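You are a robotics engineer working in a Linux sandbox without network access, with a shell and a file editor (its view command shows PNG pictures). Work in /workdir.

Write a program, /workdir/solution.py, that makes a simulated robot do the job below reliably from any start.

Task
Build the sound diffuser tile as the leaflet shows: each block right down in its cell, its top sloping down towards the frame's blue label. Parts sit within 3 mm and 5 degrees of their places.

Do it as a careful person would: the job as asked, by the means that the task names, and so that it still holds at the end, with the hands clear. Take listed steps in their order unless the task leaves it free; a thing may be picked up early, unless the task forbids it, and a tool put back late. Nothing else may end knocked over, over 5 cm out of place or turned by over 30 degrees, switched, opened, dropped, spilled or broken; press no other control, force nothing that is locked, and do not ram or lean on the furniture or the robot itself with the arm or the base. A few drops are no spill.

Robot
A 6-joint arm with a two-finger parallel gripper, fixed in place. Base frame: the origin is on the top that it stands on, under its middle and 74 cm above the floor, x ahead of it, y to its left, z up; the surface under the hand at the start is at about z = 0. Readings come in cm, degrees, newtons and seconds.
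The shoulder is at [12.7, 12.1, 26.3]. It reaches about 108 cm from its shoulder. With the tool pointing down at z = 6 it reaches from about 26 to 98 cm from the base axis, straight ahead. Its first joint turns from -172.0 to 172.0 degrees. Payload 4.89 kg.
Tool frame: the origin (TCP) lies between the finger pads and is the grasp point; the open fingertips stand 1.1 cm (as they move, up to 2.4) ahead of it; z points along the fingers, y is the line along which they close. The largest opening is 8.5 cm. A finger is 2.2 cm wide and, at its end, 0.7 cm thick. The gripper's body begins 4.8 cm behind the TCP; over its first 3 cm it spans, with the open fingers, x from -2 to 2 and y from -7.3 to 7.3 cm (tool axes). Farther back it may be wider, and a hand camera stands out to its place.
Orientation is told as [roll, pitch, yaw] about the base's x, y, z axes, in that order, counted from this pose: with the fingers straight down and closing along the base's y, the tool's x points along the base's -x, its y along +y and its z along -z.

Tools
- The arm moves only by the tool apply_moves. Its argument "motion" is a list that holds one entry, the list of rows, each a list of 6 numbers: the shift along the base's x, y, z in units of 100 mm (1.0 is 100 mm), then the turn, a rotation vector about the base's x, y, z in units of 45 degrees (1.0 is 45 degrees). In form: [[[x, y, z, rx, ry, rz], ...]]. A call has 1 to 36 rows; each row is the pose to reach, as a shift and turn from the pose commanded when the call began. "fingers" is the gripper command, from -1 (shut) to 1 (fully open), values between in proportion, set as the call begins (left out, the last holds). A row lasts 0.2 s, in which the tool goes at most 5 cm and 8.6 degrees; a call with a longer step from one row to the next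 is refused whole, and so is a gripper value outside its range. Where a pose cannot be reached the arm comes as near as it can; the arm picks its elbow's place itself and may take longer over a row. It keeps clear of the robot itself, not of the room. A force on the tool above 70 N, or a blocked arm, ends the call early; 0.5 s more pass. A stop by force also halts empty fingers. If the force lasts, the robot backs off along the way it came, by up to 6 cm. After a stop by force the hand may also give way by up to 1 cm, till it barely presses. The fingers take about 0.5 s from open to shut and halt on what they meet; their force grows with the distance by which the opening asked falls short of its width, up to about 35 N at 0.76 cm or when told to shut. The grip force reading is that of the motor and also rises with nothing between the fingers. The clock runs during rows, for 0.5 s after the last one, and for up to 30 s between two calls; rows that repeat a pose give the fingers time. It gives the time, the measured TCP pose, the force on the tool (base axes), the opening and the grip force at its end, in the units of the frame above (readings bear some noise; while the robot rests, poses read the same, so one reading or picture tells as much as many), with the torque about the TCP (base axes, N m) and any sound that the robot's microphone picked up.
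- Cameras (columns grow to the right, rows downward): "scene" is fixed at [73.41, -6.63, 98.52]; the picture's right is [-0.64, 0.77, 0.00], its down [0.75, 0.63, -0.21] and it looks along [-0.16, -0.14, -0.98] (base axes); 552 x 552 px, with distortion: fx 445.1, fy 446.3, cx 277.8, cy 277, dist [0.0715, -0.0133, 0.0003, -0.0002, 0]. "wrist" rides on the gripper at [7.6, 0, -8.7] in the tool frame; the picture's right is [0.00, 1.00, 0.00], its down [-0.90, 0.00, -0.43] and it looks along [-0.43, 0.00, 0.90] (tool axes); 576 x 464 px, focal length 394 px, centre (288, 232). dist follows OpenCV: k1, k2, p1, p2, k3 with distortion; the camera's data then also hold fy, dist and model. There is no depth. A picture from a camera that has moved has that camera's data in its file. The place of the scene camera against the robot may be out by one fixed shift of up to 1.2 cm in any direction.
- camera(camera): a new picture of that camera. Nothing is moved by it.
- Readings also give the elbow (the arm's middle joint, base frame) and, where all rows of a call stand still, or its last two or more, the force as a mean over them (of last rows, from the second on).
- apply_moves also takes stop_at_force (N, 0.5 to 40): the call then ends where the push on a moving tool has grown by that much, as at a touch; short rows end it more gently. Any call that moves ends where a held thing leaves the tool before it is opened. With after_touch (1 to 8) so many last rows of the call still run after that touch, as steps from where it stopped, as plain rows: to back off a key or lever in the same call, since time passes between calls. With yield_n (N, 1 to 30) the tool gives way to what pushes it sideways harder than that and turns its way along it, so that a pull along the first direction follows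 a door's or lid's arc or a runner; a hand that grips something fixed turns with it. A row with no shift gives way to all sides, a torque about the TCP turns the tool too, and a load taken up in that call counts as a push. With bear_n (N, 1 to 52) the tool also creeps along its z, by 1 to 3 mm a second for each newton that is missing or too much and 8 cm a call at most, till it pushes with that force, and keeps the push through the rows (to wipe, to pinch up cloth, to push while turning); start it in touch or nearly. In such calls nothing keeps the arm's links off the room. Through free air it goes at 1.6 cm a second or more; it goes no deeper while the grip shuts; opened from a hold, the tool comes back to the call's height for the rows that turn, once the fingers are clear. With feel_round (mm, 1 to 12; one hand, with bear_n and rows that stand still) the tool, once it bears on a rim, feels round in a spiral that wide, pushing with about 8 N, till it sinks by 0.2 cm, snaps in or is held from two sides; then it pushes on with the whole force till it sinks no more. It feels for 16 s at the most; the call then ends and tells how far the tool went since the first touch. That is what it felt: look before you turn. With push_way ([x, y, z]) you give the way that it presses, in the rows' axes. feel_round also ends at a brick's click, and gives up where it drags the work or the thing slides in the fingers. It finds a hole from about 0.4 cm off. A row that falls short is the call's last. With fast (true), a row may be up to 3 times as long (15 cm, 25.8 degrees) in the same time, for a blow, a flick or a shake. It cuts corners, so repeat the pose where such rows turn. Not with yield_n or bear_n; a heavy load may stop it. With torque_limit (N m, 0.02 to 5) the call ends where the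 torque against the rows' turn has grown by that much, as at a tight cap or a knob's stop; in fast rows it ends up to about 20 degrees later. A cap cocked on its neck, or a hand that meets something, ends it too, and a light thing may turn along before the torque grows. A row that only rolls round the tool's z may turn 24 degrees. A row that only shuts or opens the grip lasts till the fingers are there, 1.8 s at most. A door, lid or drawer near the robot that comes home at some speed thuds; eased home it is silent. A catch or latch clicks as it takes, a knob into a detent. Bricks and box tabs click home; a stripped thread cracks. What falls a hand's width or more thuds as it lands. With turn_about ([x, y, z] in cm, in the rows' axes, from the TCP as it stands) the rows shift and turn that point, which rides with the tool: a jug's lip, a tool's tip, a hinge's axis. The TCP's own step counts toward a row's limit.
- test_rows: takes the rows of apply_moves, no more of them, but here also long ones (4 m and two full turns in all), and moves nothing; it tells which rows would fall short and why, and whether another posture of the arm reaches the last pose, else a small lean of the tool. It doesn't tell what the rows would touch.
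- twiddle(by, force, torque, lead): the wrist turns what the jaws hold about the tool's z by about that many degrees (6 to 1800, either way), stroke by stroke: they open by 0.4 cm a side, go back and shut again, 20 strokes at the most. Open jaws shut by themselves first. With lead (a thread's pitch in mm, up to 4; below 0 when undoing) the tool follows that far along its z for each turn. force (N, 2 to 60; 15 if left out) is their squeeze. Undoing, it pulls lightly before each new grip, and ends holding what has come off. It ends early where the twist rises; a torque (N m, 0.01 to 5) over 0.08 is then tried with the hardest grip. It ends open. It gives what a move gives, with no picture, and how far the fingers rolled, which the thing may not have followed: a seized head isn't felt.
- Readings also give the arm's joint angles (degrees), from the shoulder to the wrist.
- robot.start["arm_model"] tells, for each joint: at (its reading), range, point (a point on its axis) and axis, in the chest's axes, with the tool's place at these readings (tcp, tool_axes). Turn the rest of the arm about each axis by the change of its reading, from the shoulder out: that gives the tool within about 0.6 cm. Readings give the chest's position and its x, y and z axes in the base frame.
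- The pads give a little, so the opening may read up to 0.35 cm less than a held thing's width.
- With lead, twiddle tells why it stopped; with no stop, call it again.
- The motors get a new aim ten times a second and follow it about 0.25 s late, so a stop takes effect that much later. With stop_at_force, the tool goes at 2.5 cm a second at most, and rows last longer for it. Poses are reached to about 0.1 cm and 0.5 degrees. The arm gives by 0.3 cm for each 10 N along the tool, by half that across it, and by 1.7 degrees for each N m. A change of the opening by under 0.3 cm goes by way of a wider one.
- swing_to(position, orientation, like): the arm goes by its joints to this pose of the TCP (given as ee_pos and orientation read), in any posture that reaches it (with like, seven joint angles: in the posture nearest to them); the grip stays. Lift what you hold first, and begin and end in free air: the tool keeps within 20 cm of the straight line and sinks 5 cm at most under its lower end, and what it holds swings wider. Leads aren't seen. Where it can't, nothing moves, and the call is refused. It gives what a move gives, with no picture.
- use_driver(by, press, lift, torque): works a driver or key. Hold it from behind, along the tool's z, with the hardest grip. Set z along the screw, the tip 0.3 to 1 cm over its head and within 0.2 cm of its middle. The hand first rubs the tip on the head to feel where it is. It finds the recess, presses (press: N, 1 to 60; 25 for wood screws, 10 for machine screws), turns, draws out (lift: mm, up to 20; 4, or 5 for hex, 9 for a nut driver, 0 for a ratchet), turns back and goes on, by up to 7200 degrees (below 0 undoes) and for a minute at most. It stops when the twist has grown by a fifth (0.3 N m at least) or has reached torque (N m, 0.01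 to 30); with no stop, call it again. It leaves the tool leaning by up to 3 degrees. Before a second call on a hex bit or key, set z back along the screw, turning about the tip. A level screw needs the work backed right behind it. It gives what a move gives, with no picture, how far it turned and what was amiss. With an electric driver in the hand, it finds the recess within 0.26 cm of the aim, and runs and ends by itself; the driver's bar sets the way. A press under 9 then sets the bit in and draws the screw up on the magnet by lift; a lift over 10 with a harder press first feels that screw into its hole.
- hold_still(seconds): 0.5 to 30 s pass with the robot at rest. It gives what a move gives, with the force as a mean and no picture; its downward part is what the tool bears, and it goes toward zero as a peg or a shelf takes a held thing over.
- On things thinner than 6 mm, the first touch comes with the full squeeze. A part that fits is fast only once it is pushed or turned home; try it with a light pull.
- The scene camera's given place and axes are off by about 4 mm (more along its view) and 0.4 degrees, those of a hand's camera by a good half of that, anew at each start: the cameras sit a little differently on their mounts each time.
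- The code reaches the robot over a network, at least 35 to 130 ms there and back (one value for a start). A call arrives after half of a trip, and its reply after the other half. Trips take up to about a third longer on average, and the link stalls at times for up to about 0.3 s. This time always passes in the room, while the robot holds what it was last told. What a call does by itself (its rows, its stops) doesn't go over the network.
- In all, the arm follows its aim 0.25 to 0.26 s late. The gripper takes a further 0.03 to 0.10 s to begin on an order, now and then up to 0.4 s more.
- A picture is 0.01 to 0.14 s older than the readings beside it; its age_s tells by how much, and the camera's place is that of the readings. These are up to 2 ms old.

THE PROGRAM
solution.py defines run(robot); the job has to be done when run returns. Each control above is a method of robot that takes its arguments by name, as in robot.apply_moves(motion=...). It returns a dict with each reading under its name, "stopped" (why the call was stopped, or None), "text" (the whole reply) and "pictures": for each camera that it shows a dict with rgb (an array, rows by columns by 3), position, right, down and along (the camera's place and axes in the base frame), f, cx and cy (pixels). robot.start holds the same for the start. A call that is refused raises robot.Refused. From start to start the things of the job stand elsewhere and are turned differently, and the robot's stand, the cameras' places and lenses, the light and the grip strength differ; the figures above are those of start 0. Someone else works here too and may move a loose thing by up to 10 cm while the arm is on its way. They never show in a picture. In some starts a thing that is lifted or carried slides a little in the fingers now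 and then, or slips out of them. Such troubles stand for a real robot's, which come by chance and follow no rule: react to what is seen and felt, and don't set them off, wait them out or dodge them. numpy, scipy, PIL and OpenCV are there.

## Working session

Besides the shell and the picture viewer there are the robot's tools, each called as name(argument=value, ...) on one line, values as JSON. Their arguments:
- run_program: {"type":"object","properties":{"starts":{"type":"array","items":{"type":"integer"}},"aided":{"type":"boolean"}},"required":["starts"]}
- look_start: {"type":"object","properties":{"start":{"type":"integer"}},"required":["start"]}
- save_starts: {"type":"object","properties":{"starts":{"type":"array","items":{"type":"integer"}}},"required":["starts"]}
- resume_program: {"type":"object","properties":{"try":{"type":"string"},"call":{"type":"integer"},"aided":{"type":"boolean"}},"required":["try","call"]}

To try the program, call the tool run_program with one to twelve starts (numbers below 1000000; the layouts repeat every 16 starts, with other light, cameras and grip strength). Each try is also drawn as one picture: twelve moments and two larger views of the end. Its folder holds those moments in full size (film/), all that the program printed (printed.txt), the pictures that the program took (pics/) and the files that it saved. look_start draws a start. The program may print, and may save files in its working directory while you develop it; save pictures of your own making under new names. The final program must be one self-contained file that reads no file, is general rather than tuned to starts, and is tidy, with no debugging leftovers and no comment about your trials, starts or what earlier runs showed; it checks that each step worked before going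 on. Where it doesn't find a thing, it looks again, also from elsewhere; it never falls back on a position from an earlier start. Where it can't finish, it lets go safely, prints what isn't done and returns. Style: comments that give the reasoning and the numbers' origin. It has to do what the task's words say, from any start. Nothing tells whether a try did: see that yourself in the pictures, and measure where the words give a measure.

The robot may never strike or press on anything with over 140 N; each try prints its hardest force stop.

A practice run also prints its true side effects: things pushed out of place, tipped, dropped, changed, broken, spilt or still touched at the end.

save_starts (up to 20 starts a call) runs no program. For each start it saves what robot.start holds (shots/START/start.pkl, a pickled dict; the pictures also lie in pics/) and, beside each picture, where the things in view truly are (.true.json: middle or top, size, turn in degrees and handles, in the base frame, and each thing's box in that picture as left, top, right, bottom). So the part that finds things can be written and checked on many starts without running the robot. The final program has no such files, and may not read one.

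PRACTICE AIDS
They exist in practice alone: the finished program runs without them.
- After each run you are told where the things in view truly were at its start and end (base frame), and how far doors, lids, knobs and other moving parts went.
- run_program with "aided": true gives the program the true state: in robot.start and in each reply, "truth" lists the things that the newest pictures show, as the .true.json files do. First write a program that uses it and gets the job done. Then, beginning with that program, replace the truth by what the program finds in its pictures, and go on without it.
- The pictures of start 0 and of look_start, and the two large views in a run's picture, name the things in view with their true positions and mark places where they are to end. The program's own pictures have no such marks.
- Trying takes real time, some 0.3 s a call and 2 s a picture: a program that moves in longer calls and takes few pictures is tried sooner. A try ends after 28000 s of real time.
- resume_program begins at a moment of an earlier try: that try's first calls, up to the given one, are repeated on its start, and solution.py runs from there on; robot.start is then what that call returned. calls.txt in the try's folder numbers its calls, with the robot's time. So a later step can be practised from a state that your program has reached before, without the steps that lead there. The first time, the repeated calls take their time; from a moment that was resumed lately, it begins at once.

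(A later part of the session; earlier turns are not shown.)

View /workdir/v/s0.png

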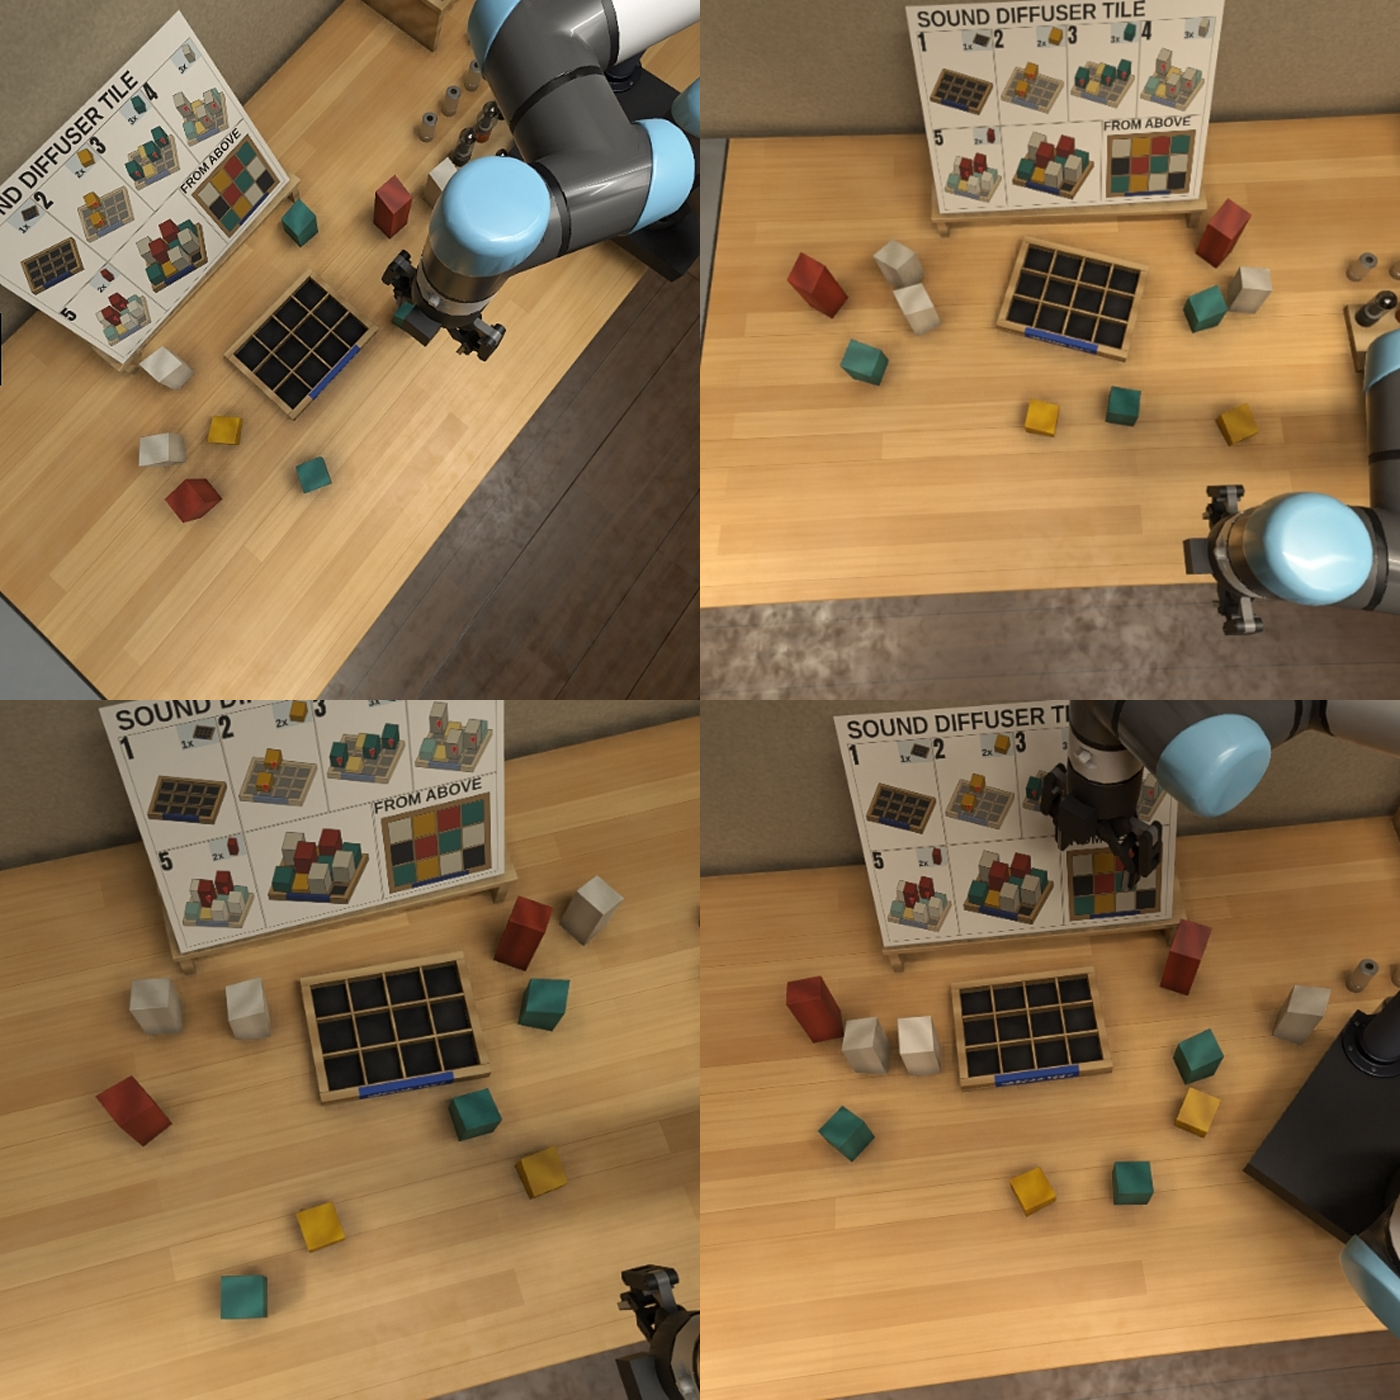

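View /workdir/v/s1.png

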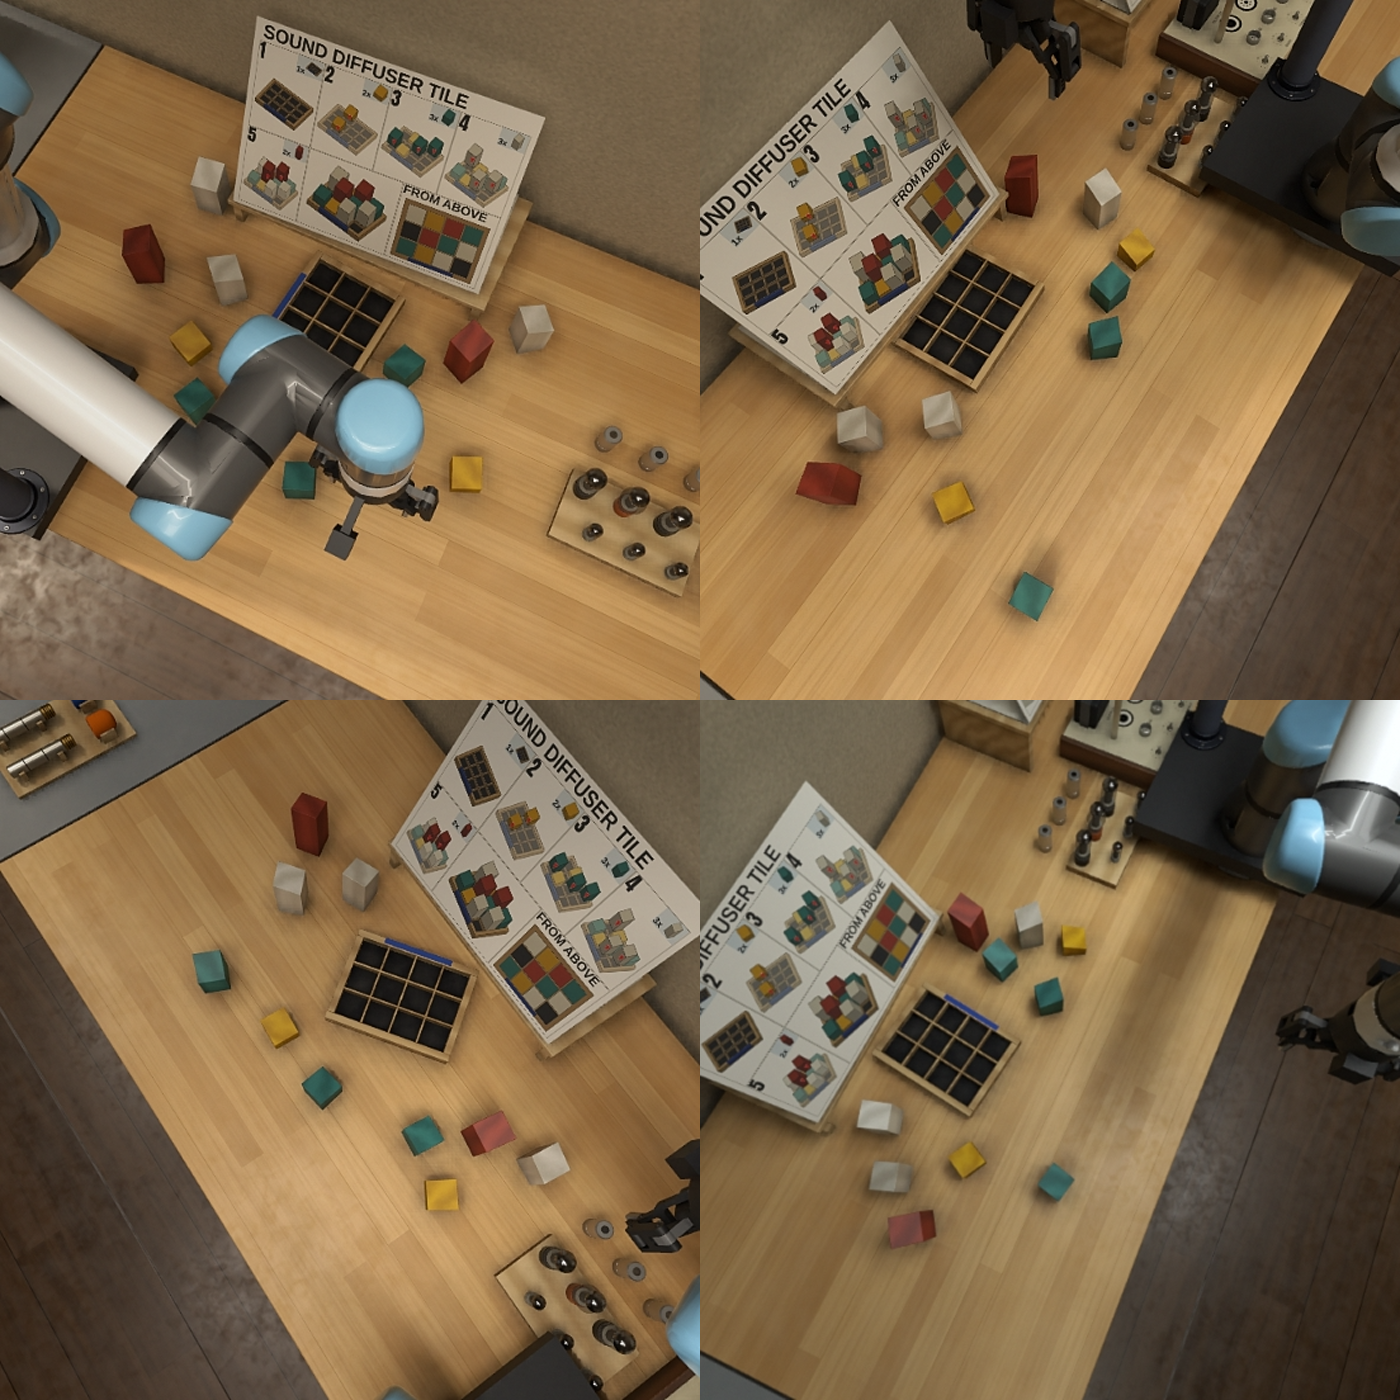

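View /workdir/v/s2.png

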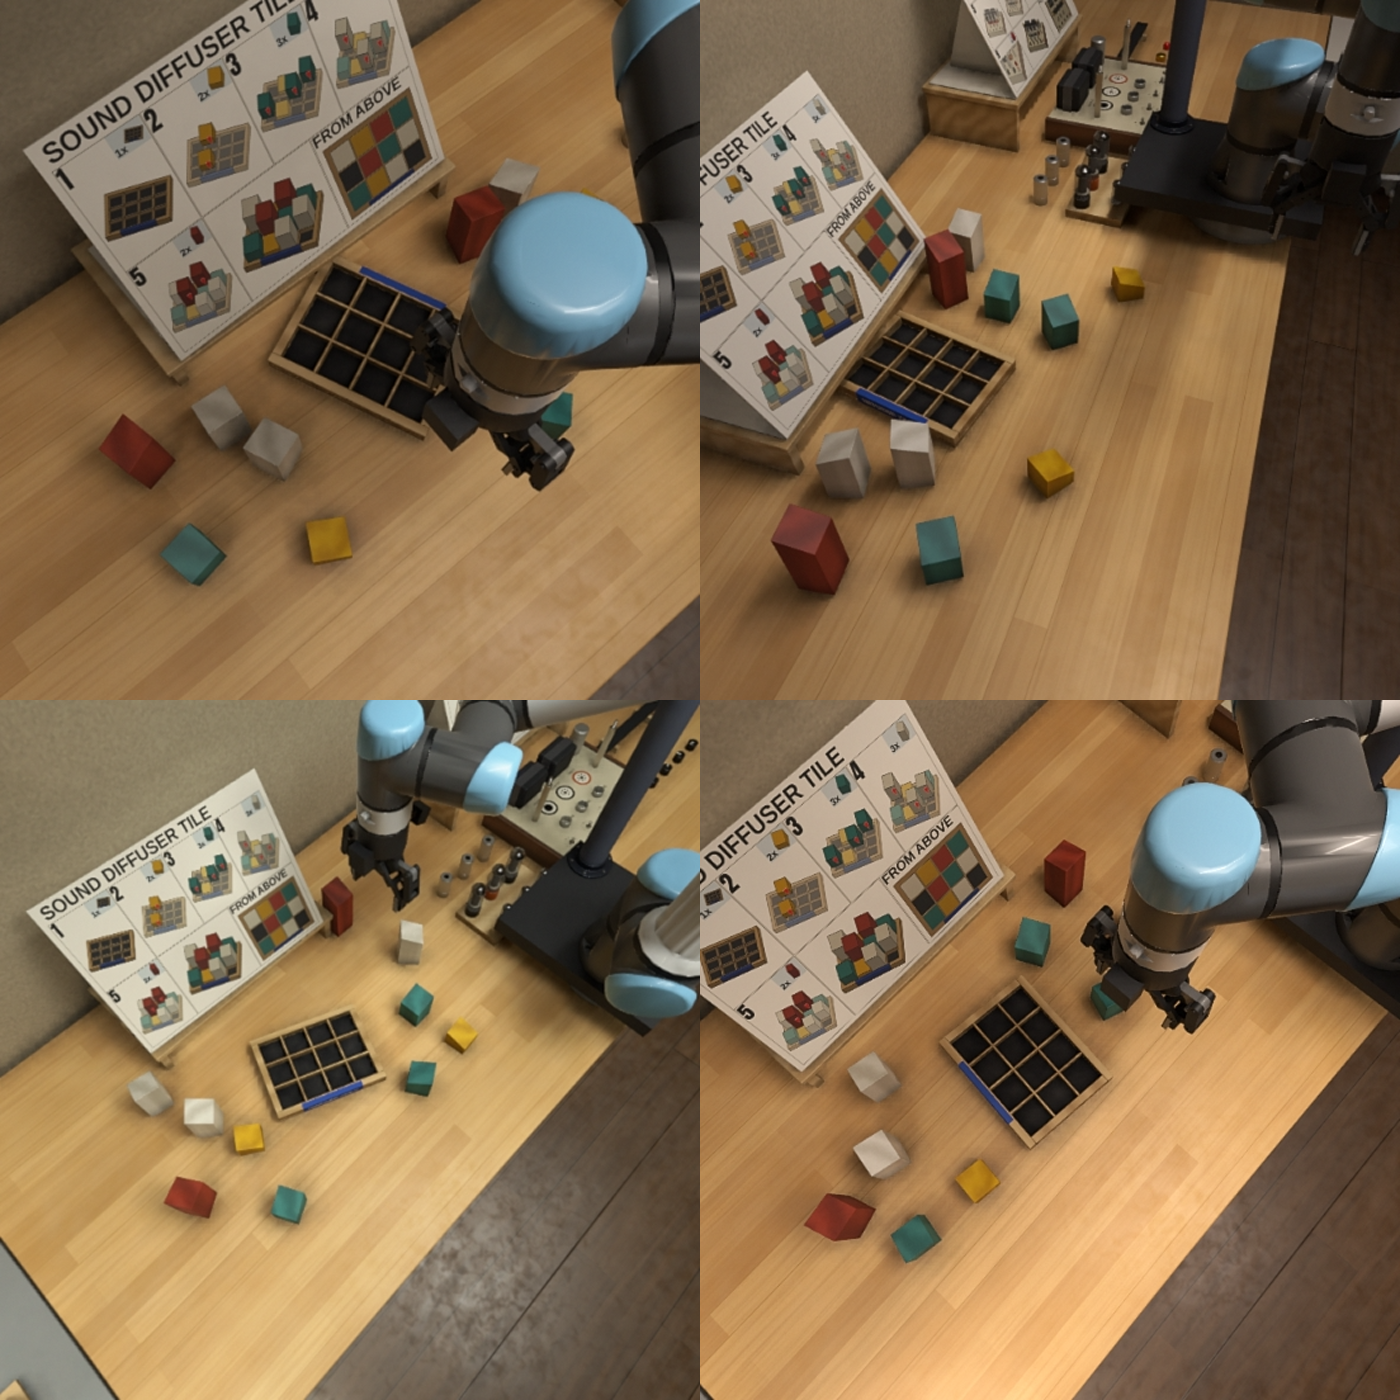

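View /workdir/v/s3.png

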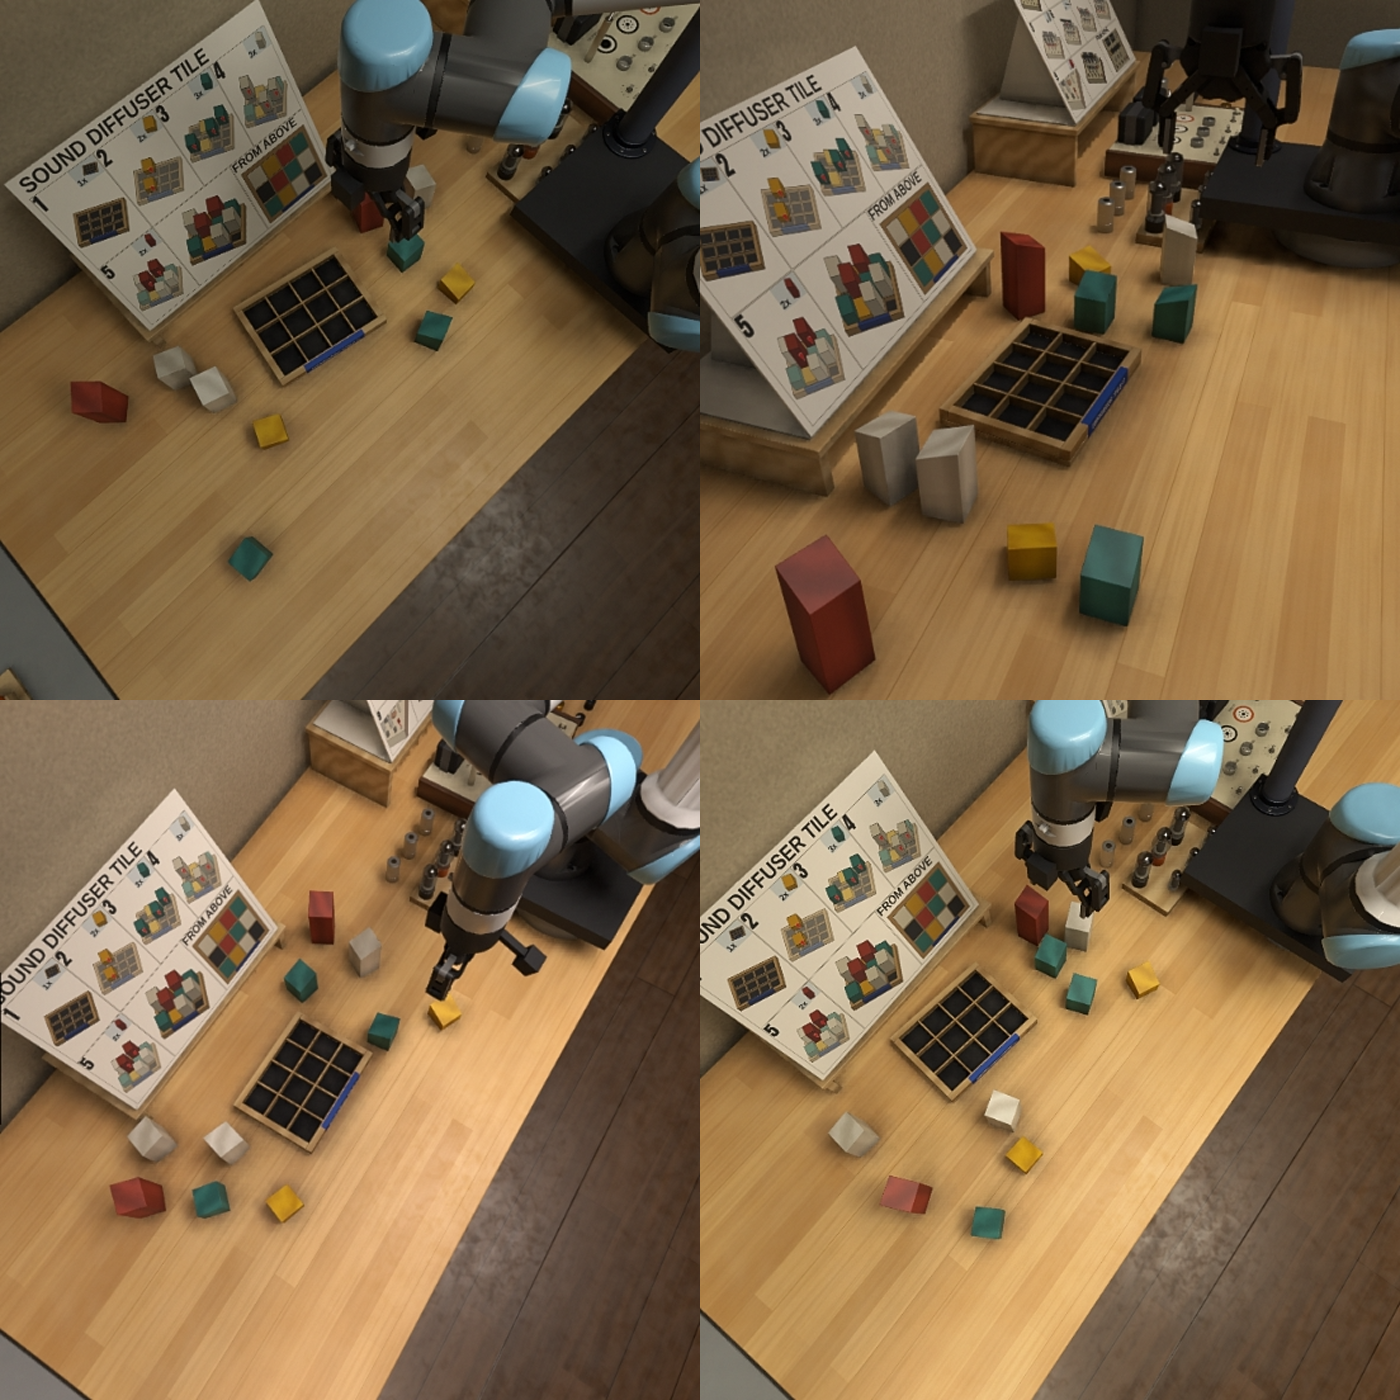

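```bash
cd /workdir; python -c "
import pickle,json,numpy as np
for i in range(16):
    T={}
    for c in ('scene','wrist'):
        for x in json.load(open(f'shots/{i}/pics/000_{c}.true.json'))['things']:
            T[(x['name'],tuple(x['centre']))]=x
    print(i)
    s=''
    for k,x in sorted(T.items()):
        n=x['name'].replace(' diffuser block','').replace('diffuser ','')
        if 'valve' in n: n='v'
        s+=f\" {n}({x['centre'][0]:.0f},{x['centre'][1]:.0f};{x['yaw']:.0f})\" if n!='leaflet' else ' '+str(x)
    print(s)
    B=[x for x in T.values() if 'block' in x['name']]
    P=np.array([b['centre'][:2] for b in B]);D=np.linalg.norm(P[:,None]-P[None],axis=2)+np.eye(len(P))*99
    r=np.linalg.norm(P,axis=1)
    print('   n',len(B),'mind',D.min().round(1),'r',r.min().round(0),r.max().round(0))
"
python -c "
import cv2
a=cv2.imread('shots/8/pics/000_scene.png')[0:300,10:370]
cv2.imwrite('v/leaf.png',cv2.resize(a,None,fx=3.5,fy=3.5,interpolation=cv2.INTER_CUBIC))
"
```

```text
0
 frame(62,-29;178) medium(46,-43;83) medium(46,-17;7) medium(78,-12;60) short(82,-28;-55) tall(24,-27;172) tall(80,-42;-92) tall(90,-33;-40) tallest(34,-31;173) tallest(92,-24;81)
   n 9 mind 9.7 r 37.0 96.0
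1
 frame(58,-35;162) medium(37,-31;105) medium(51,-16;-12) medium(91,-24;-108) short(34,-12;-159) short(64,-14;-103) tall(30,-34;-8) tall(83,-32;-64) tall(86,-40;-34) tallest(34,-43;137) tallest(98,-36;147)
   n 10 mind 7.7 r 36.0 105.0
2
 frame(56,-33;176) medium(37,-31;63) medium(49,-20;1) medium(81,-6;-102) short(43,-11;-173) short(70,-11;-84) tall(27,-42;-61) tall(73,-39;82) tall(84,-42;-10) tallest(37,-40;-36) tallest(88,-29;-64)
   n 10 mind 8.9 r 44.0 94.0
3
 frame(14,-57;137) {'name': 'leaflet', 'centre': [-2.2, -71.5, 20.3], 'size': [42.0, 19.3, 26.5], 'yaw': 135.0, 'tilt': 0, 'foot_top_z': [7.0, 33.5], 'box': [0, 0, 331, 336]} medium(4,-35;58) medium(24,-32;-51) medium(42,-66;0) short(10,-30;104) short(33,-41;-113) tall(-10,-27;17) tall(27,-66;134) tall(32,-72;36) tallest(-7,-45;108) tallest(32,-81;-38)
   n 10 mind 7.5 r 29.0 87.0
4
 frame(36,-43;174) medium(12,-50;113) medium(16,-30;156) medium(34,-57;159) v(29,-89;-90) short(23,-72;-66) short(24,-25;-23) v(23,-92;-90) tall(36,-26;43) tall(48,-72;39) tall(49,-15;-83) tallest(33,-12;-153) tallest(40,-65;-116)
   n 10 mind 9.8 r 34.0 87.0
5
 frame(56,-41;3) {'name': 'leaflet', 'centre': [58.0, -57.4, 20.3], 'size': [42.0, 19.3, 26.5], 'yaw': 180.0, 'tilt': 0, 'foot_top_z': [7.0, 33.5], 'box': [0, 161, 253, 464]} medium(40,-24;75) medium(48,-20;41) medium(86,-8;95) v(11,-29;180) v(5,-29;-180) short(30,-24;167) short(82,-25;-120) tall(27,-34;161) tall(73,-34;44) tall(81,-42;42) tallest(33,-46;20) tallest(89,-40;-60) v(4,-38;0) v(11,-38;0)
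   n 10 mind 8.4 r 39.0 98.0
6
 frame(68,-35;35) medium(47,-23;83) medium(62,-15;9) medium(89,-10;-114) v(21,-29;-180) v(15,-29;-180) short(38,-21;148) short(75,-14;-94) v(18,-23;-180) tall(33,-36;-97) tall(88,-40;23) tall(93,-29;-44) tallest(42,-31;170) tallest(101,-38;34) v(14,-38;0) v(21,-38;0)
   n 10 mind 9.4 r 43.0 108.0
7
 frame(68,-36;-98) medium(48,-34;161) medium(52,-23;38) medium(81,-8;167) short(38,-23;-151) short(84,-23;-118) tall(40,-32;38) tall(84,-39;-161) tall(92,-33;19) tallest(45,-42;174) tallest(97,-26;-144)
   n 10 mind 8.4 r 45.0 101.0
8
 frame(48,-36;-65) {'name': 'leaflet', 'centre': [47.5, -57.5, 20.3], 'size': [42.0, 19.3, 26.5], 'yaw': -178.0, 'tilt': 0, 'foot_top_z': [7.0, 33.5]} medium(38,-16;-52) medium(80,-29;-170) short(15,-32;-154) short(67,-21;-117) tall(22,-41;18) tall(66,-33;-66) tall(68,-40;-4) tallest(29,-40;-16) tallest(78,-42;104)
   n 9 mind 7.2 r 35.0 89.0
9
 frame(59,-39;80) medium(42,-33;90) medium(44,-23;132) medium(85,-24;122) short(30,-15;-148) short(70,-16;-125) tall(32,-44;87) tall(75,-33;-154) tall(79,-40;16) tallest(42,-43;144) tallest(91,-37;-172)
   n 10 mind 8.9 r 34.0 98.0
10
 frame(59,-28;157) {'name': 'leaflet', 'centre': [59.0, -57.3, 20.3], 'size': [42.0, 19.3, 26.5], 'yaw': 178.0, 'tilt': 0, 'foot_top_z': [7.0, 33.5], 'box': [0, 173, 162, 464]} medium(38,-22;92) medium(48,-11;31) medium(81,-12;117) v(11,-29;180) v(5,-29;-180) short(36,-12;-175) short(78,-26;-123) v(8,-23;180) tall(28,-32;-136) tall(81,-33;-130) tall(85,-44;-10) tallest(33,-48;179) tallest(91,-24;-58) v(11,-38;0)
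   n 10 mind 8.3 r 38.0 96.0
11
 frame(56,-27;83) medium(40,-24;-21) medium(41,-38;115) medium(85,-20;-11) short(74,-19;-97) tall(73,-41;-11) tall(80,-32;165) tallest(30,-42;-1) tallest(89,-30;-74)
   n 8 mind 9.6 r 46.0 94.0
12
 frame(52,-34;170) {'name': 'leaflet', 'centre': [53.0, -57.4, 20.3], 'size': [42.0, 19.3, 26.5], 'yaw': 180.0, 'tilt': 0, 'foot_top_z': [7.0, 33.5], 'box': [0, 4, 135, 417]} medium(32,-30;85) medium(39,-16;23) medium(86,-10;99) v(6,-29;180) short(29,-20;-177) short(70,-23;-113) tall(22,-37;-105) tall(73,-34;163) tall(75,-41;-21) tallest(31,-40;66) tallest(87,-44;137)
   n 10 mind 7.8 r 35.0 98.0
13
 frame(56,-32;173) medium(37,-20;-4) medium(39,-31;87) medium(83,-16;91) short(28,-35;154) short(81,-24;-67) tall(23,-23;-164) tall(76,-42;-24) tall(77,-35;4) tallest(39,-41;-129) tallest(96,-36;154)
   n 10 mind 6.8 r 32.0 103.0
14
 frame(23,63;-89) medium(15,48;97) medium(24,90;139) medium(34,48;168) v(24,16;-90) short(8,38;-114) short(13,83;-18) v(18,13;-90) tall(27,36;152) tall(27,80;-13) tall(38,87;165) tallest(34,95;-132) tallest(37,35;-150)
   n 10 mind 9.7 r 38.0 101.0
15
 frame(62,-37;173) {'name': 'leaflet', 'centre': [63.5, -57.6, 20.3], 'size': [42.0, 19.3, 26.5], 'yaw': -179.0, 'tilt': 0, 'foot_top_z': [7.0, 33.5], 'box': [0, 161, 133, 464]} medium(41,-32;100) medium(44,-23;110) medium(85,-11;31) v(16,-29;180) v(10,-29;-180) short(34,-16;156) short(73,-14;-92) v(13,-23;180) tall(33,-32;113) tall(70,-21;-161) tall(88,-38;83) tallest(38,-40;-173) tallest(90,-24;-156) v(16,-38;0)
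   n 10 mind 7.7 r 37.0 96.0
```

View /workdir/v/leaf.png

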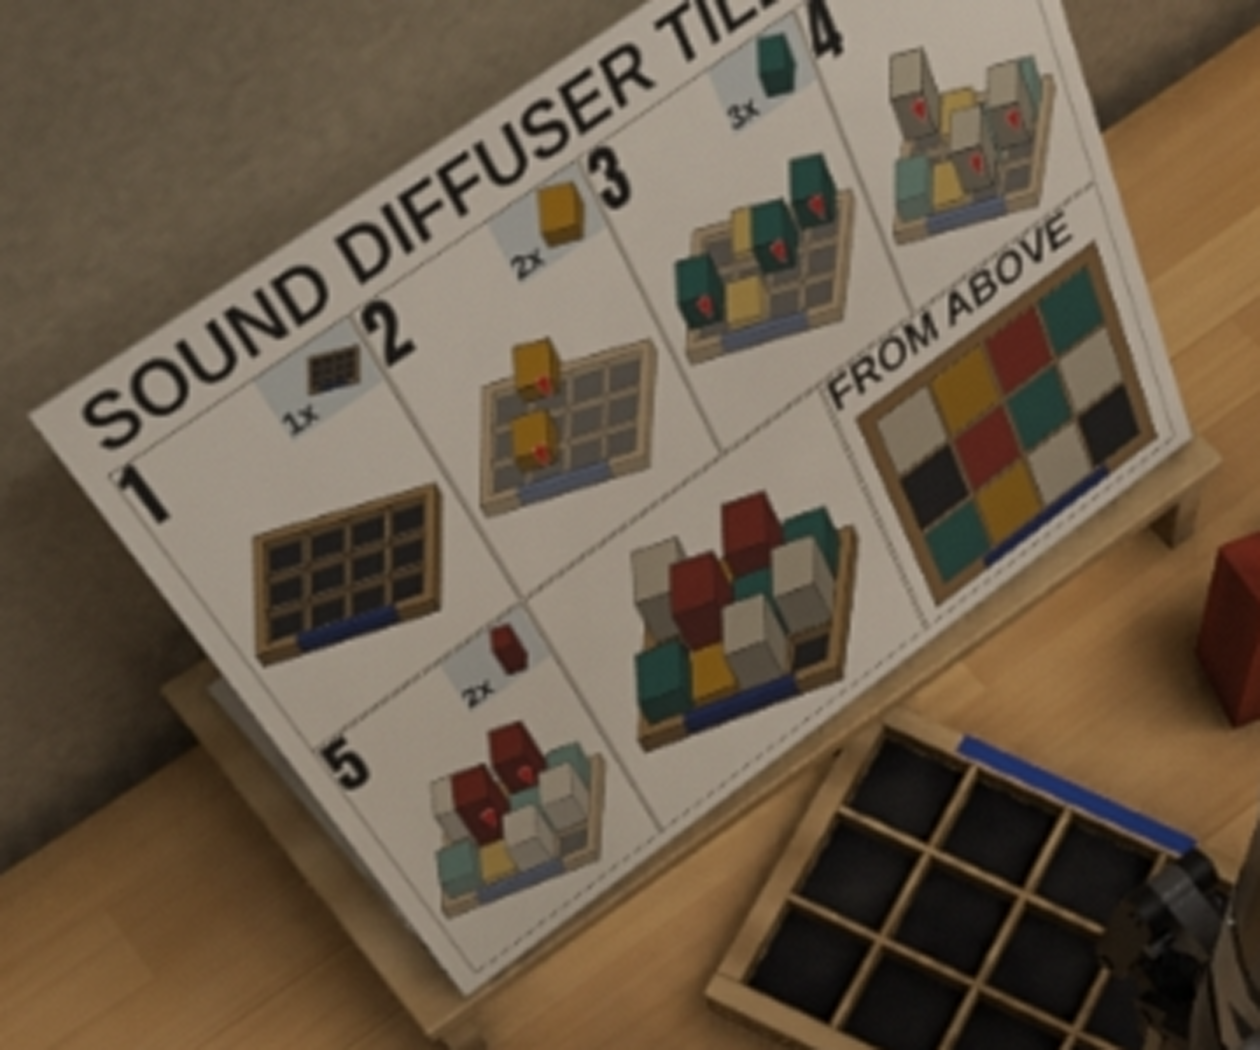

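```bash
cd /workdir; python -c "
import pickle,json,numpy as np
for i in range(16):
    d=pickle.load(open(f'shots/{i}/start.pkl','rb'))
    m=d['arm_model']
    print(i,m['at'],m['point'][0],m['point'][1],m['range'][0], d['chest axes'][0], d['elbow'])
"
cat > solution.py <<'E'
import numpy as np, time, pickle
from scipy.spatial.transform import Rotation as Rot
R0=np.diag([-1.,1,-1])
def pose(r): return np.array(r['ee_pos'],float), Rot.from_euler('xyz',r['orientation'],degrees=True).as_matrix()@R0
def run(robot):
    st={'r':robot.start}
    log=[]
    def go(p,yaw=0,pitch=0,f=None):
        R=Rot.from_euler('Z',yaw,degrees=True).as_matrix()@Rot.from_euler('Y',pitch,degrees=True).as_matrix()@R0
        p0,Ra=pose(st['r']); d=np.array(p)-p0; w=Rot.from_matrix(R@Ra.T).as_rotvec(degrees=True)
        n=int(max(1,np.ceil(np.linalg.norm(d)/4),np.ceil(np.linalg.norm(w)/7)))
        rows=[list(np.r_[d/10,w/45]*(k+1)/n) for k in range(n)]; rows+=[rows[-1]]*2
        t=time.time()
        kw={} if f is None else {'fingers':f}
        r=robot.apply_moves(motion=[rows],**kw); st['r']=r
        print(p,yaw,pitch,'dt',round(time.time()-t,2),list(r['pictures']),r['text'].replace('\n',' | '))
        return r
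    def shot(c='wrist'):
        t=time.time(); r=robot.camera(camera=c); print('cam',round(time.time()-t,2),list(r.keys()),r['text'].replace('\n',' | ')); log.append(r)
    print(robot.start['truth'])
    go([45,-25,36]);
    go([56,-30,30],-90); shot(); shot('scene')
    go([56,-38,18],-90,0); shot()
    go([56,-38,18],-90,25); shot()
    go([56,-38,14],-90,-20); shot()
    go([62,-38,20],-170,0); shot(); shot('scene')
    print(robot.test_rows(motion=[[[4,0,0,0,0,0]]])['text'])
    go([75,-25,22],0,0); shot()
    go([82,-25,10],0,0); shot()
    go([82,-25,10],0,0,0.3); shot()
    go([82,-25,10],0,0,-1); shot(); shot('scene')
    pickle.dump(log,open('log.pkl','wb'))
E
```

```text
0 [-29.09, -0.69, 0.0, 107.19, 106.5, 90.0, -29.09] [6.0, 0.0, 0.0] [12.71, 12.06, 0.0] [-170.0, 170.0] [1.0, 0.0, 0.0] [5.97, 0.96, 68.81]
1 [-9.25, -10.0, 0.0, 129.52, 119.54, 89.99, -9.19] [6.0, 0.0, 0.0] [8.22, 13.62, 0.0] [-170.0, 170.0] [1.0, 0.0, 0.0] [-1.1, 1.64, 68.24]
2 [-6.54, -9.56, 0.0, 125.09, 115.52, 90.0, -6.53] [6.0, 0.0, 0.0] [7.57, 13.71, 0.0] [-170.0, 170.0] [1.0, 0.0, 0.0] [-1.0, 1.37, 68.3]
3 [-107.15, 9.98, 0.0, 101.93, 111.92, 90.0, -107.15] [6.0, 0.0, 0.0] [19.19, -4.07, 0.0] [-170.0, 170.0] [1.0, 0.0, 0.0] [4.35, -7.21, 68.28]
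4 [-99.45, 17.52, 0.0, 87.71, 105.24, 90.0, -99.44] [6.0, 0.0, 0.0] [19.61, -2.26, 0.0] [-170.0, 170.0] [1.0, 0.0004, 0.0] [4.61, -12.59, 66.75]
5 [-71.3, 2.69, 0.0, 102.34, 105.03, 90.0, -71.3] [6.0, 0.0, 0.0] [19.07, 4.42, 0.0] [-170.0, 170.0] [1.0, 0.0, 0.0] [7.64, -1.67, 68.75]
6 [-78.96, -11.07, 0.0, 114.59, 103.52, 90.0, -78.96] [6.0, 0.0, 0.0] [19.54, 2.64, 0.0] [-170.0, 170.0] [1.0, 0.0, 0.0] [4.9, 7.73, 67.97]
7 [5.16, 2.74, 0.0, 111.05, 113.78, 90.02, 5.17] [6.0, 0.0, 0.0] [4.76, 13.74, 0.0] [-170.0, 170.0] [1.0, 0.0, 0.0] [8.1, 1.02, 69.08]
8 [-35.6, 1.04, 0.0, 104.24, 105.31, 90.02, -35.6] [6.0, 0.0, 0.0] [14.03, 11.22, 0.0] [-170.0, 170.0] [1.0, 0.0, 0.0] [6.76, 0.17, 68.14]
9 [-6.38, -12.04, 0.0, 124.33, 112.3, 90.0, -6.37] [6.0, 0.0, 0.0] [7.53, 13.71, 0.0] [-170.0, 170.0] [1.0, 0.0, 0.0] [-2.54, 1.55, 68.04]
10 [-64.81, -1.18, 0.0, 117.8, 116.66, 90.03, -64.87] [6.0, 0.0, 0.0] [18.49, 5.87, 0.0] [-170.0, 170.0] [1.0, 0.0, 0.0] [6.28, 1.1, 68.6]
11 [-40.32, -7.59, 0.0, 113.53, 105.97, 90.03, -40.33] [6.0, 0.0, 0.0] [14.93, 10.52, 0.0] [-170.0, 170.0] [1.0, 0.0, 0.0] [2.24, 4.04, 68.68]
12 [-55.78, -3.64, 0.0, 111.65, 108.01, 90.0, -55.78] [6.0, 0.0, 0.0] [17.41, 7.76, 0.0] [-170.0, 170.0] [1.0, 0.0, 0.0] [5.15, 2.56, 68.92]
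13 [-35.97, -2.07, 0.0, 111.42, 109.36, 90.02, -35.98] [6.0, 0.0, 0.0] [14.11, 11.17, 0.0] [-170.0, 170.0] [1.0, 0.0, 0.0] [5.33, 1.63, 68.79]
14 [70.89, -6.36, 0.0, 114.49, 108.13, 90.0, 70.89] [6.0, 0.0, 0.0] [-7.04, 4.52, 0.0] [-170.0, 170.0] [1.0, 0.0, 0.0] [3.85, -4.42, 68.59]
15 [-56.42, -1.28, 0.0, 115.74, 114.47, 90.0, -56.42] [6.0, 0.0, 0.0] [17.5, 7.63, 0.0] [-170.0, 170.0] [1.0, 0.0, 0.0] [6.13, 1.33, 68.9]
```

run_program(starts=[5], aided=true)

```text
start 5: the program ran to its end; ended at 27 s after 23 calls; force stops 0; side effects: none; picture: runs/003_start5/film.png
truly, at the start (base frame, cm): diffuser frame middle [55.8, -41.3, 1.3], turned 3.0 degrees; short diffuser block middle [81.8, -24.9, 2.3], turned -120.0 degrees; short diffuser block middle [30.4, -24.1, 2.3], turned 167.0 degrees; medium diffuser block middle [47.9, -19.9, 3.5], turned 41.0 degrees; medium diffuser block middle [85.9, -8.2, 3.5], turned 95.0 degrees; medium diffuser block middle [39.7, -23.9, 3.5], turned 75.0 degrees; tall diffuser block middle [72.7, -33.5, 4.8], turned 44.0 degrees; tall diffuser block middle [26.7, -33.6, 4.8], turned 161.0 degrees; tall diffuser block middle [81.2, -42.5, 4.8], turned 42.0 degrees; tallest diffuser block middle [32.6, -46.3, 6.0], turned 20.0 degrees; tallest diffuser block middle [89.3, -40.3, 6.0], turned -60.0 degrees; leaflet middle [58.0, -57.4, 20.3], turned 180.0 degrees; output valve middle [11.4, -29.0, 5.5], turned 180.0 degrees; valve shield middle [10.7, -37.5, 2.7], turned 0.0 degrees; rectifier valve middle [5.2, -29.0, 5.7], turned -180.0 degrees; valve shield middle [3.7, -37.5, 2.7], turned 0.0 degrees
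truly, at the end (base frame, cm): diffuser frame middle [55.8, -41.3, 1.3], turned 3.0 degrees; short diffuser block middle [81.8, -24.9, 2.3], turned -120.0 degrees; short diffuser block middle [30.4, -24.1, 2.3], turned 167.0 degrees; medium diffuser block middle [47.9, -19.9, 3.5], turned 41.0 degrees; medium diffuser block middle [85.9, -8.2, 3.5], turned 95.0 degrees; medium diffuser block middle [39.7, -23.9, 3.5], turned 75.0 degrees; tall diffuser block middle [72.7, -33.5, 4.8], turned 44.0 degrees; tall diffuser block middle [81.2, -42.5, 4.8], turned 42.0 degrees; tallest diffuser block middle [32.6, -46.3, 6.0], turned 20.0 degrees; tallest diffuser block middle [89.3, -40.3, 6.0], turned -60.0 degrees; leaflet middle [58.0, -57.4, 20.3], turned 180.0 degrees
ll short: row 1 (row 1: joint 3 at its end (1 is at the shoulder); short by 13.4 cm and 0.0 degrees; no clear posture reaches the last pose from here)
[75, -25, 22] 0 0 dt 5.07 [] time: 22.1 | ee_pos: [75.0, -24.99, 22.0] | orientation: [-0.3, 0.1, -0.3] | contact_force: [0.2, 0.1, 0.4] | mean force: [0.06, -0.05, 0.01] | ft_torque: [0.01, -0.02, -0.01] | gripper_width: 8.53 | grasp_force: 0.1 | joint angles: [-30.3, 37.0, 0.0, 74.0, 111.1, 90.3, -30.0] | elbow: [28.44, -12.28, 60.47] | joints allow a turn about the tool's z of: [200.0, -140.0] | chest position: [-0.01, -0.0, 26.32] | chest axes: [[1.0, 0.0, 0.0], [0.0, 1.0, 0.0], [0.0, 0.0, 1.0]]
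cam 1.64 ['stopped', 'text', 'taken', 'truth', 'pictures'] taken
[82, -25, 10] 0 0 dt 1.45 [] time: 24.1 | ee_pos: [82.05, -25.07, 9.98] | orientation: [0.1, -0.1, 0.1] | contact_force: [-0.2, -0.9, 0.6] | mean force: [0.83, -0.01, -0.19] | ft_torque: [-0.01, 0.0, -0.02] | gripper_width: 8.53 | grasp_force: 0.0 | joint angles: [-27.9, 53.0, 0.0, 63.8, 116.8, 89.9, -28.0] | elbow: [36.36, -15.62, 52.03] | joints allow a turn about the tool's z of: [200.0, -140.0] | chest position: [-0.01, -0.0, 26.32] | chest axes: [[1.0, 0.0, 0.0], [0.0, 1.0, 0.0], [0.0, 0.0, 1.0]]
cam 0.98 ['stopped', 'text', 'taken', 'truth', 'pictures'] taken
[82, -25, 10] 0 0 dt 1.07 [] time: 25.4 | ee_pos: [81.99, -24.98, 10.01] | orientation: [0.1, -0.1, 0.1] | contact_force: [-0.7, 0.7, 0.4] | mean force: [-0.09, -0.01, 0.3] | ft_torque: [0.01, -0.02, -0.01] | gripper_width: 5.54 | grasp_force: 0.1 | joint angles: [-27.9, 52.9, 0.0, 64.0, 116.9, 89.9, -28.0] | elbow: [36.31, -15.24, 51.92] | joints allow a turn about the tool's z of: [200.0, -140.0] | chest position: [-0.01, -0.0, 26.32] | chest axes: [[1.0, 0.0, 0.0], [0.0, 1.0, 0.0], [0.0, 0.0, 1.0]]
cam 1.01 ['stopped', 'text', 'taken', 'truth', 'pictures'] taken
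[82, -25, 10] 0 0 dt 0.99 [] time: 26.7 | ee_pos: [81.99, -25.01, 10.02] | orientation: [-0.1, 0.2, 0.1] | contact_force: [0.6, -0.1, 1.0] | mean force: [0.02, 0.07, 0.32] | ft_torque: [0.02, 0.0, -0.02] | gripper_width: 0.02 | grasp_force: 29.7 | joint angles: [-27.8, 53.0, 0.0, 63.8, 116.7, 90.2, -27.9] | elbow: [36.51, -15.29, 51.92] | joints allow a turn about the tool's z of: [200.0, -140.0] | chest position: [-0.01, -0.0, 26.32] | chest axes: [[1.0, 0.0, 0.0], [0.0, 1.0, 0.0], [0.0, 0.0, 1.0]]
cam 0.88 ['stopped', 'text', 'taken', 'truth', 'pictures'] taken
cam 1.04 ['stopped', 'text', 'taken', 'truth', 'pictures'] taken
```

```bash
cd /workdir/runs/003_start5; ls . pics film; cat calls.txt | cut -c1-200 | head -30; head -c 5000 printed.txt | tail -c 2800
```

```text
.:
calls.txt
film
film.png
log.pkl
pics
printed.txt
solution.py

film:
00_0s.png
01_6s.png
02_6s.png
03_6s.png
04_12s.png
05_12s.png
06_16s.png
07_16s.png
08_22s.png
09_27s.png
10_27s.png
11_27s.png

pics:
000_scene.json
000_scene.png
000_wrist.json
000_wrist.png
004_wrist.json
004_wrist.png
005_scene.json
005_scene.png
007_wrist.json
007_wrist.png
009_wrist.json
009_wrist.png
012_wrist.json
012_wrist.png
014_wrist.json
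014_wrist.png
015_scene.json
015_scene.png
019_wrist.json
019_wrist.png
021_wrist.json
021_wrist.png
023_wrist.json
023_wrist.png
025_wrist.json
025_wrist.png
026_scene.json
026_scene.png
1 2.2 s apply_moves
2 5.8 s apply_moves
3 5.9 s camera
4 6.0 s camera
5 7.8 s apply_moves
6 7.9 s camera
7 9.7 s apply_moves
8 9.8 s camera
9 12.3 s apply_moves
10 12.4 s camera
11 15.8 s apply_moves
12 15.9 s camera
13 16.0 s camera
14 16.1 s test_rows
15 22.1 s apply_moves
16 22.2 s camera
17 24.1 s apply_moves
18 24.2 s camera
19 25.4 s apply_moves
20 25.5 s camera
21 26.7 s apply_moves
22 26.8 s camera
23 27.0 s camera
, -25, 36] 0 0 dt 1.68 [] time: 2.2 | ee_pos: [45.01, -25.03, 36.07] | orientation: [0.0, 0.0, 0.0] | contact_force: [-0.3, -0.4, 1.0] | mean force: [0.53, 0.51, 0.04] | ft_torque: [-0.03, 0.01, 0.01] | gripper_width: 8.53 | grasp_force: 0.1 | joint angles: [-49.5, -5.3, 0.0, 107.6, 102.3, 90.0, -49.5] | elbow: [3.84, 3.36, 68.38] | joints allow a turn about the tool's z of: [220.0, -120.0] | chest position: [-0.01, -0.0, 26.32] | chest axes: [[1.0, 0.0, 0.0], [0.0, 1.0, 0.0], [0.0, 0.0, 1.0]]
[56, -30, 30] -90 0 dt 2.8 [] time: 5.8 | ee_pos: [55.99, -29.96, 29.95] | orientation: [0.0, -0.2, -90.0] | contact_force: [-0.3, 0.2, -0.7] | mean force: [0.14, -0.08, -0.03] | ft_torque: [0.06, 0.02, -0.02] | gripper_width: 8.53 | grasp_force: 0.1 | joint angles: [-44.2, 13.5, 0.0, 96.6, 110.2, 90.1, 45.9] | elbow: [13.36, -6.46, 67.7] | joints allow a turn about the tool's z of: [130.0, -220.0] | chest position: [-0.01, -0.0, 26.32] | chest axes: [[1.0, 0.0, 0.0], [0.0, 1.0, 0.0], [0.0, 0.0, 1.0]]
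cam 1.56 ['stopped', 'text', 'taken', 'truth', 'pictures'] taken
cam 0.99 ['stopped', 'text', 'taken', 'truth', 'pictures'] taken
[56, -38, 18] -90 0 dt 1.05 [] time: 7.8 | ee_pos: [55.99, -38.01, 17.94] | orientation: [-0.2, 0.2, -90.0] | contact_force: [-0.9, 0.1, 0.1] | mean force: [0.21, -0.58, -0.67] | ft_torque: [0.01, -0.01, 0.01] | gripper_width: 8.53 | grasp_force: 0.0 | joint angles: [-49.5, 26.7, 0.0, 97.6, 124.0, 90.1, 40.5] | elbow: [18.87, -14.18, 64.27] | joints allow a turn about the tool's z of: [130.0, -210.0] | chest position: [-0.01, -0.0, 26.32] | chest axes: [[1.0, 0.0, 0.0], [0.0, 1.0, 0.0], [0.0, 0.0, 1.0]]
cam 0.77 ['stopped', 'text', 'taken', 'truth', 'pictures'] taken
[56, -38, 18] -90 25 dt 1.6 [] time: 9.7 | ee_pos: [55.97, -37.99, 18.08] | orientation: [0.5, 25.0, -89.7] | contact_force: [-0.6, 0.2, -0.4] | mean force: [-0.22, -0.56, -0.21] | ft_torque: [0.0, -0.01, 0.01] | gripper_width: 8.53 | grasp_force: 0.0 | joint angles: [-55.2, 34.1, 0.0, 83.2, 96.5, 75.7, 32.0] | elbow: [20.25, -19.24, 61.55] | joints allow a turn about the tool's z of: [140.0, -200.0] | chest position: [-0.01, -0.0, 26.32] | chest axes: [[1.0, 0.0, 0.0], [0.0, 1.0, 0.0], [0.0, 0.0, 1.0]]
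cam 0.93 ['stopped', 'text', 'taken', 'truth', 'pictures'] taken
[56, -38, 14] -90 -20 dt 1.98 [] time: 12.3 | ee_pos: [56.02, -38.03, 14.01] | orientation: [0.0, -20.1, -90.2] | contact_force: [0.1, -0.3, -1.0] | mean force: [0.08, -0.07, -0.06] | ft_torque: [-0.02, -0.03, 0.01] | gripper_width: 8.53 | grasp_force: 0.2 | joint angles: [-44.0, 29.2, 0.0, 108.8, 152.3, 104.3, 44.4] | elbow: [21.54, -14.05, 63.54] | joints allow a turn about the tool's z of: [130.0, -220.0] | chest position: [-0.01, -0.0, 26.32] | chest axes: [[1.0, 0.0, 0.0], [0.0, 1.0, 0.0], [0.0, 0.0, 1.0]]
```

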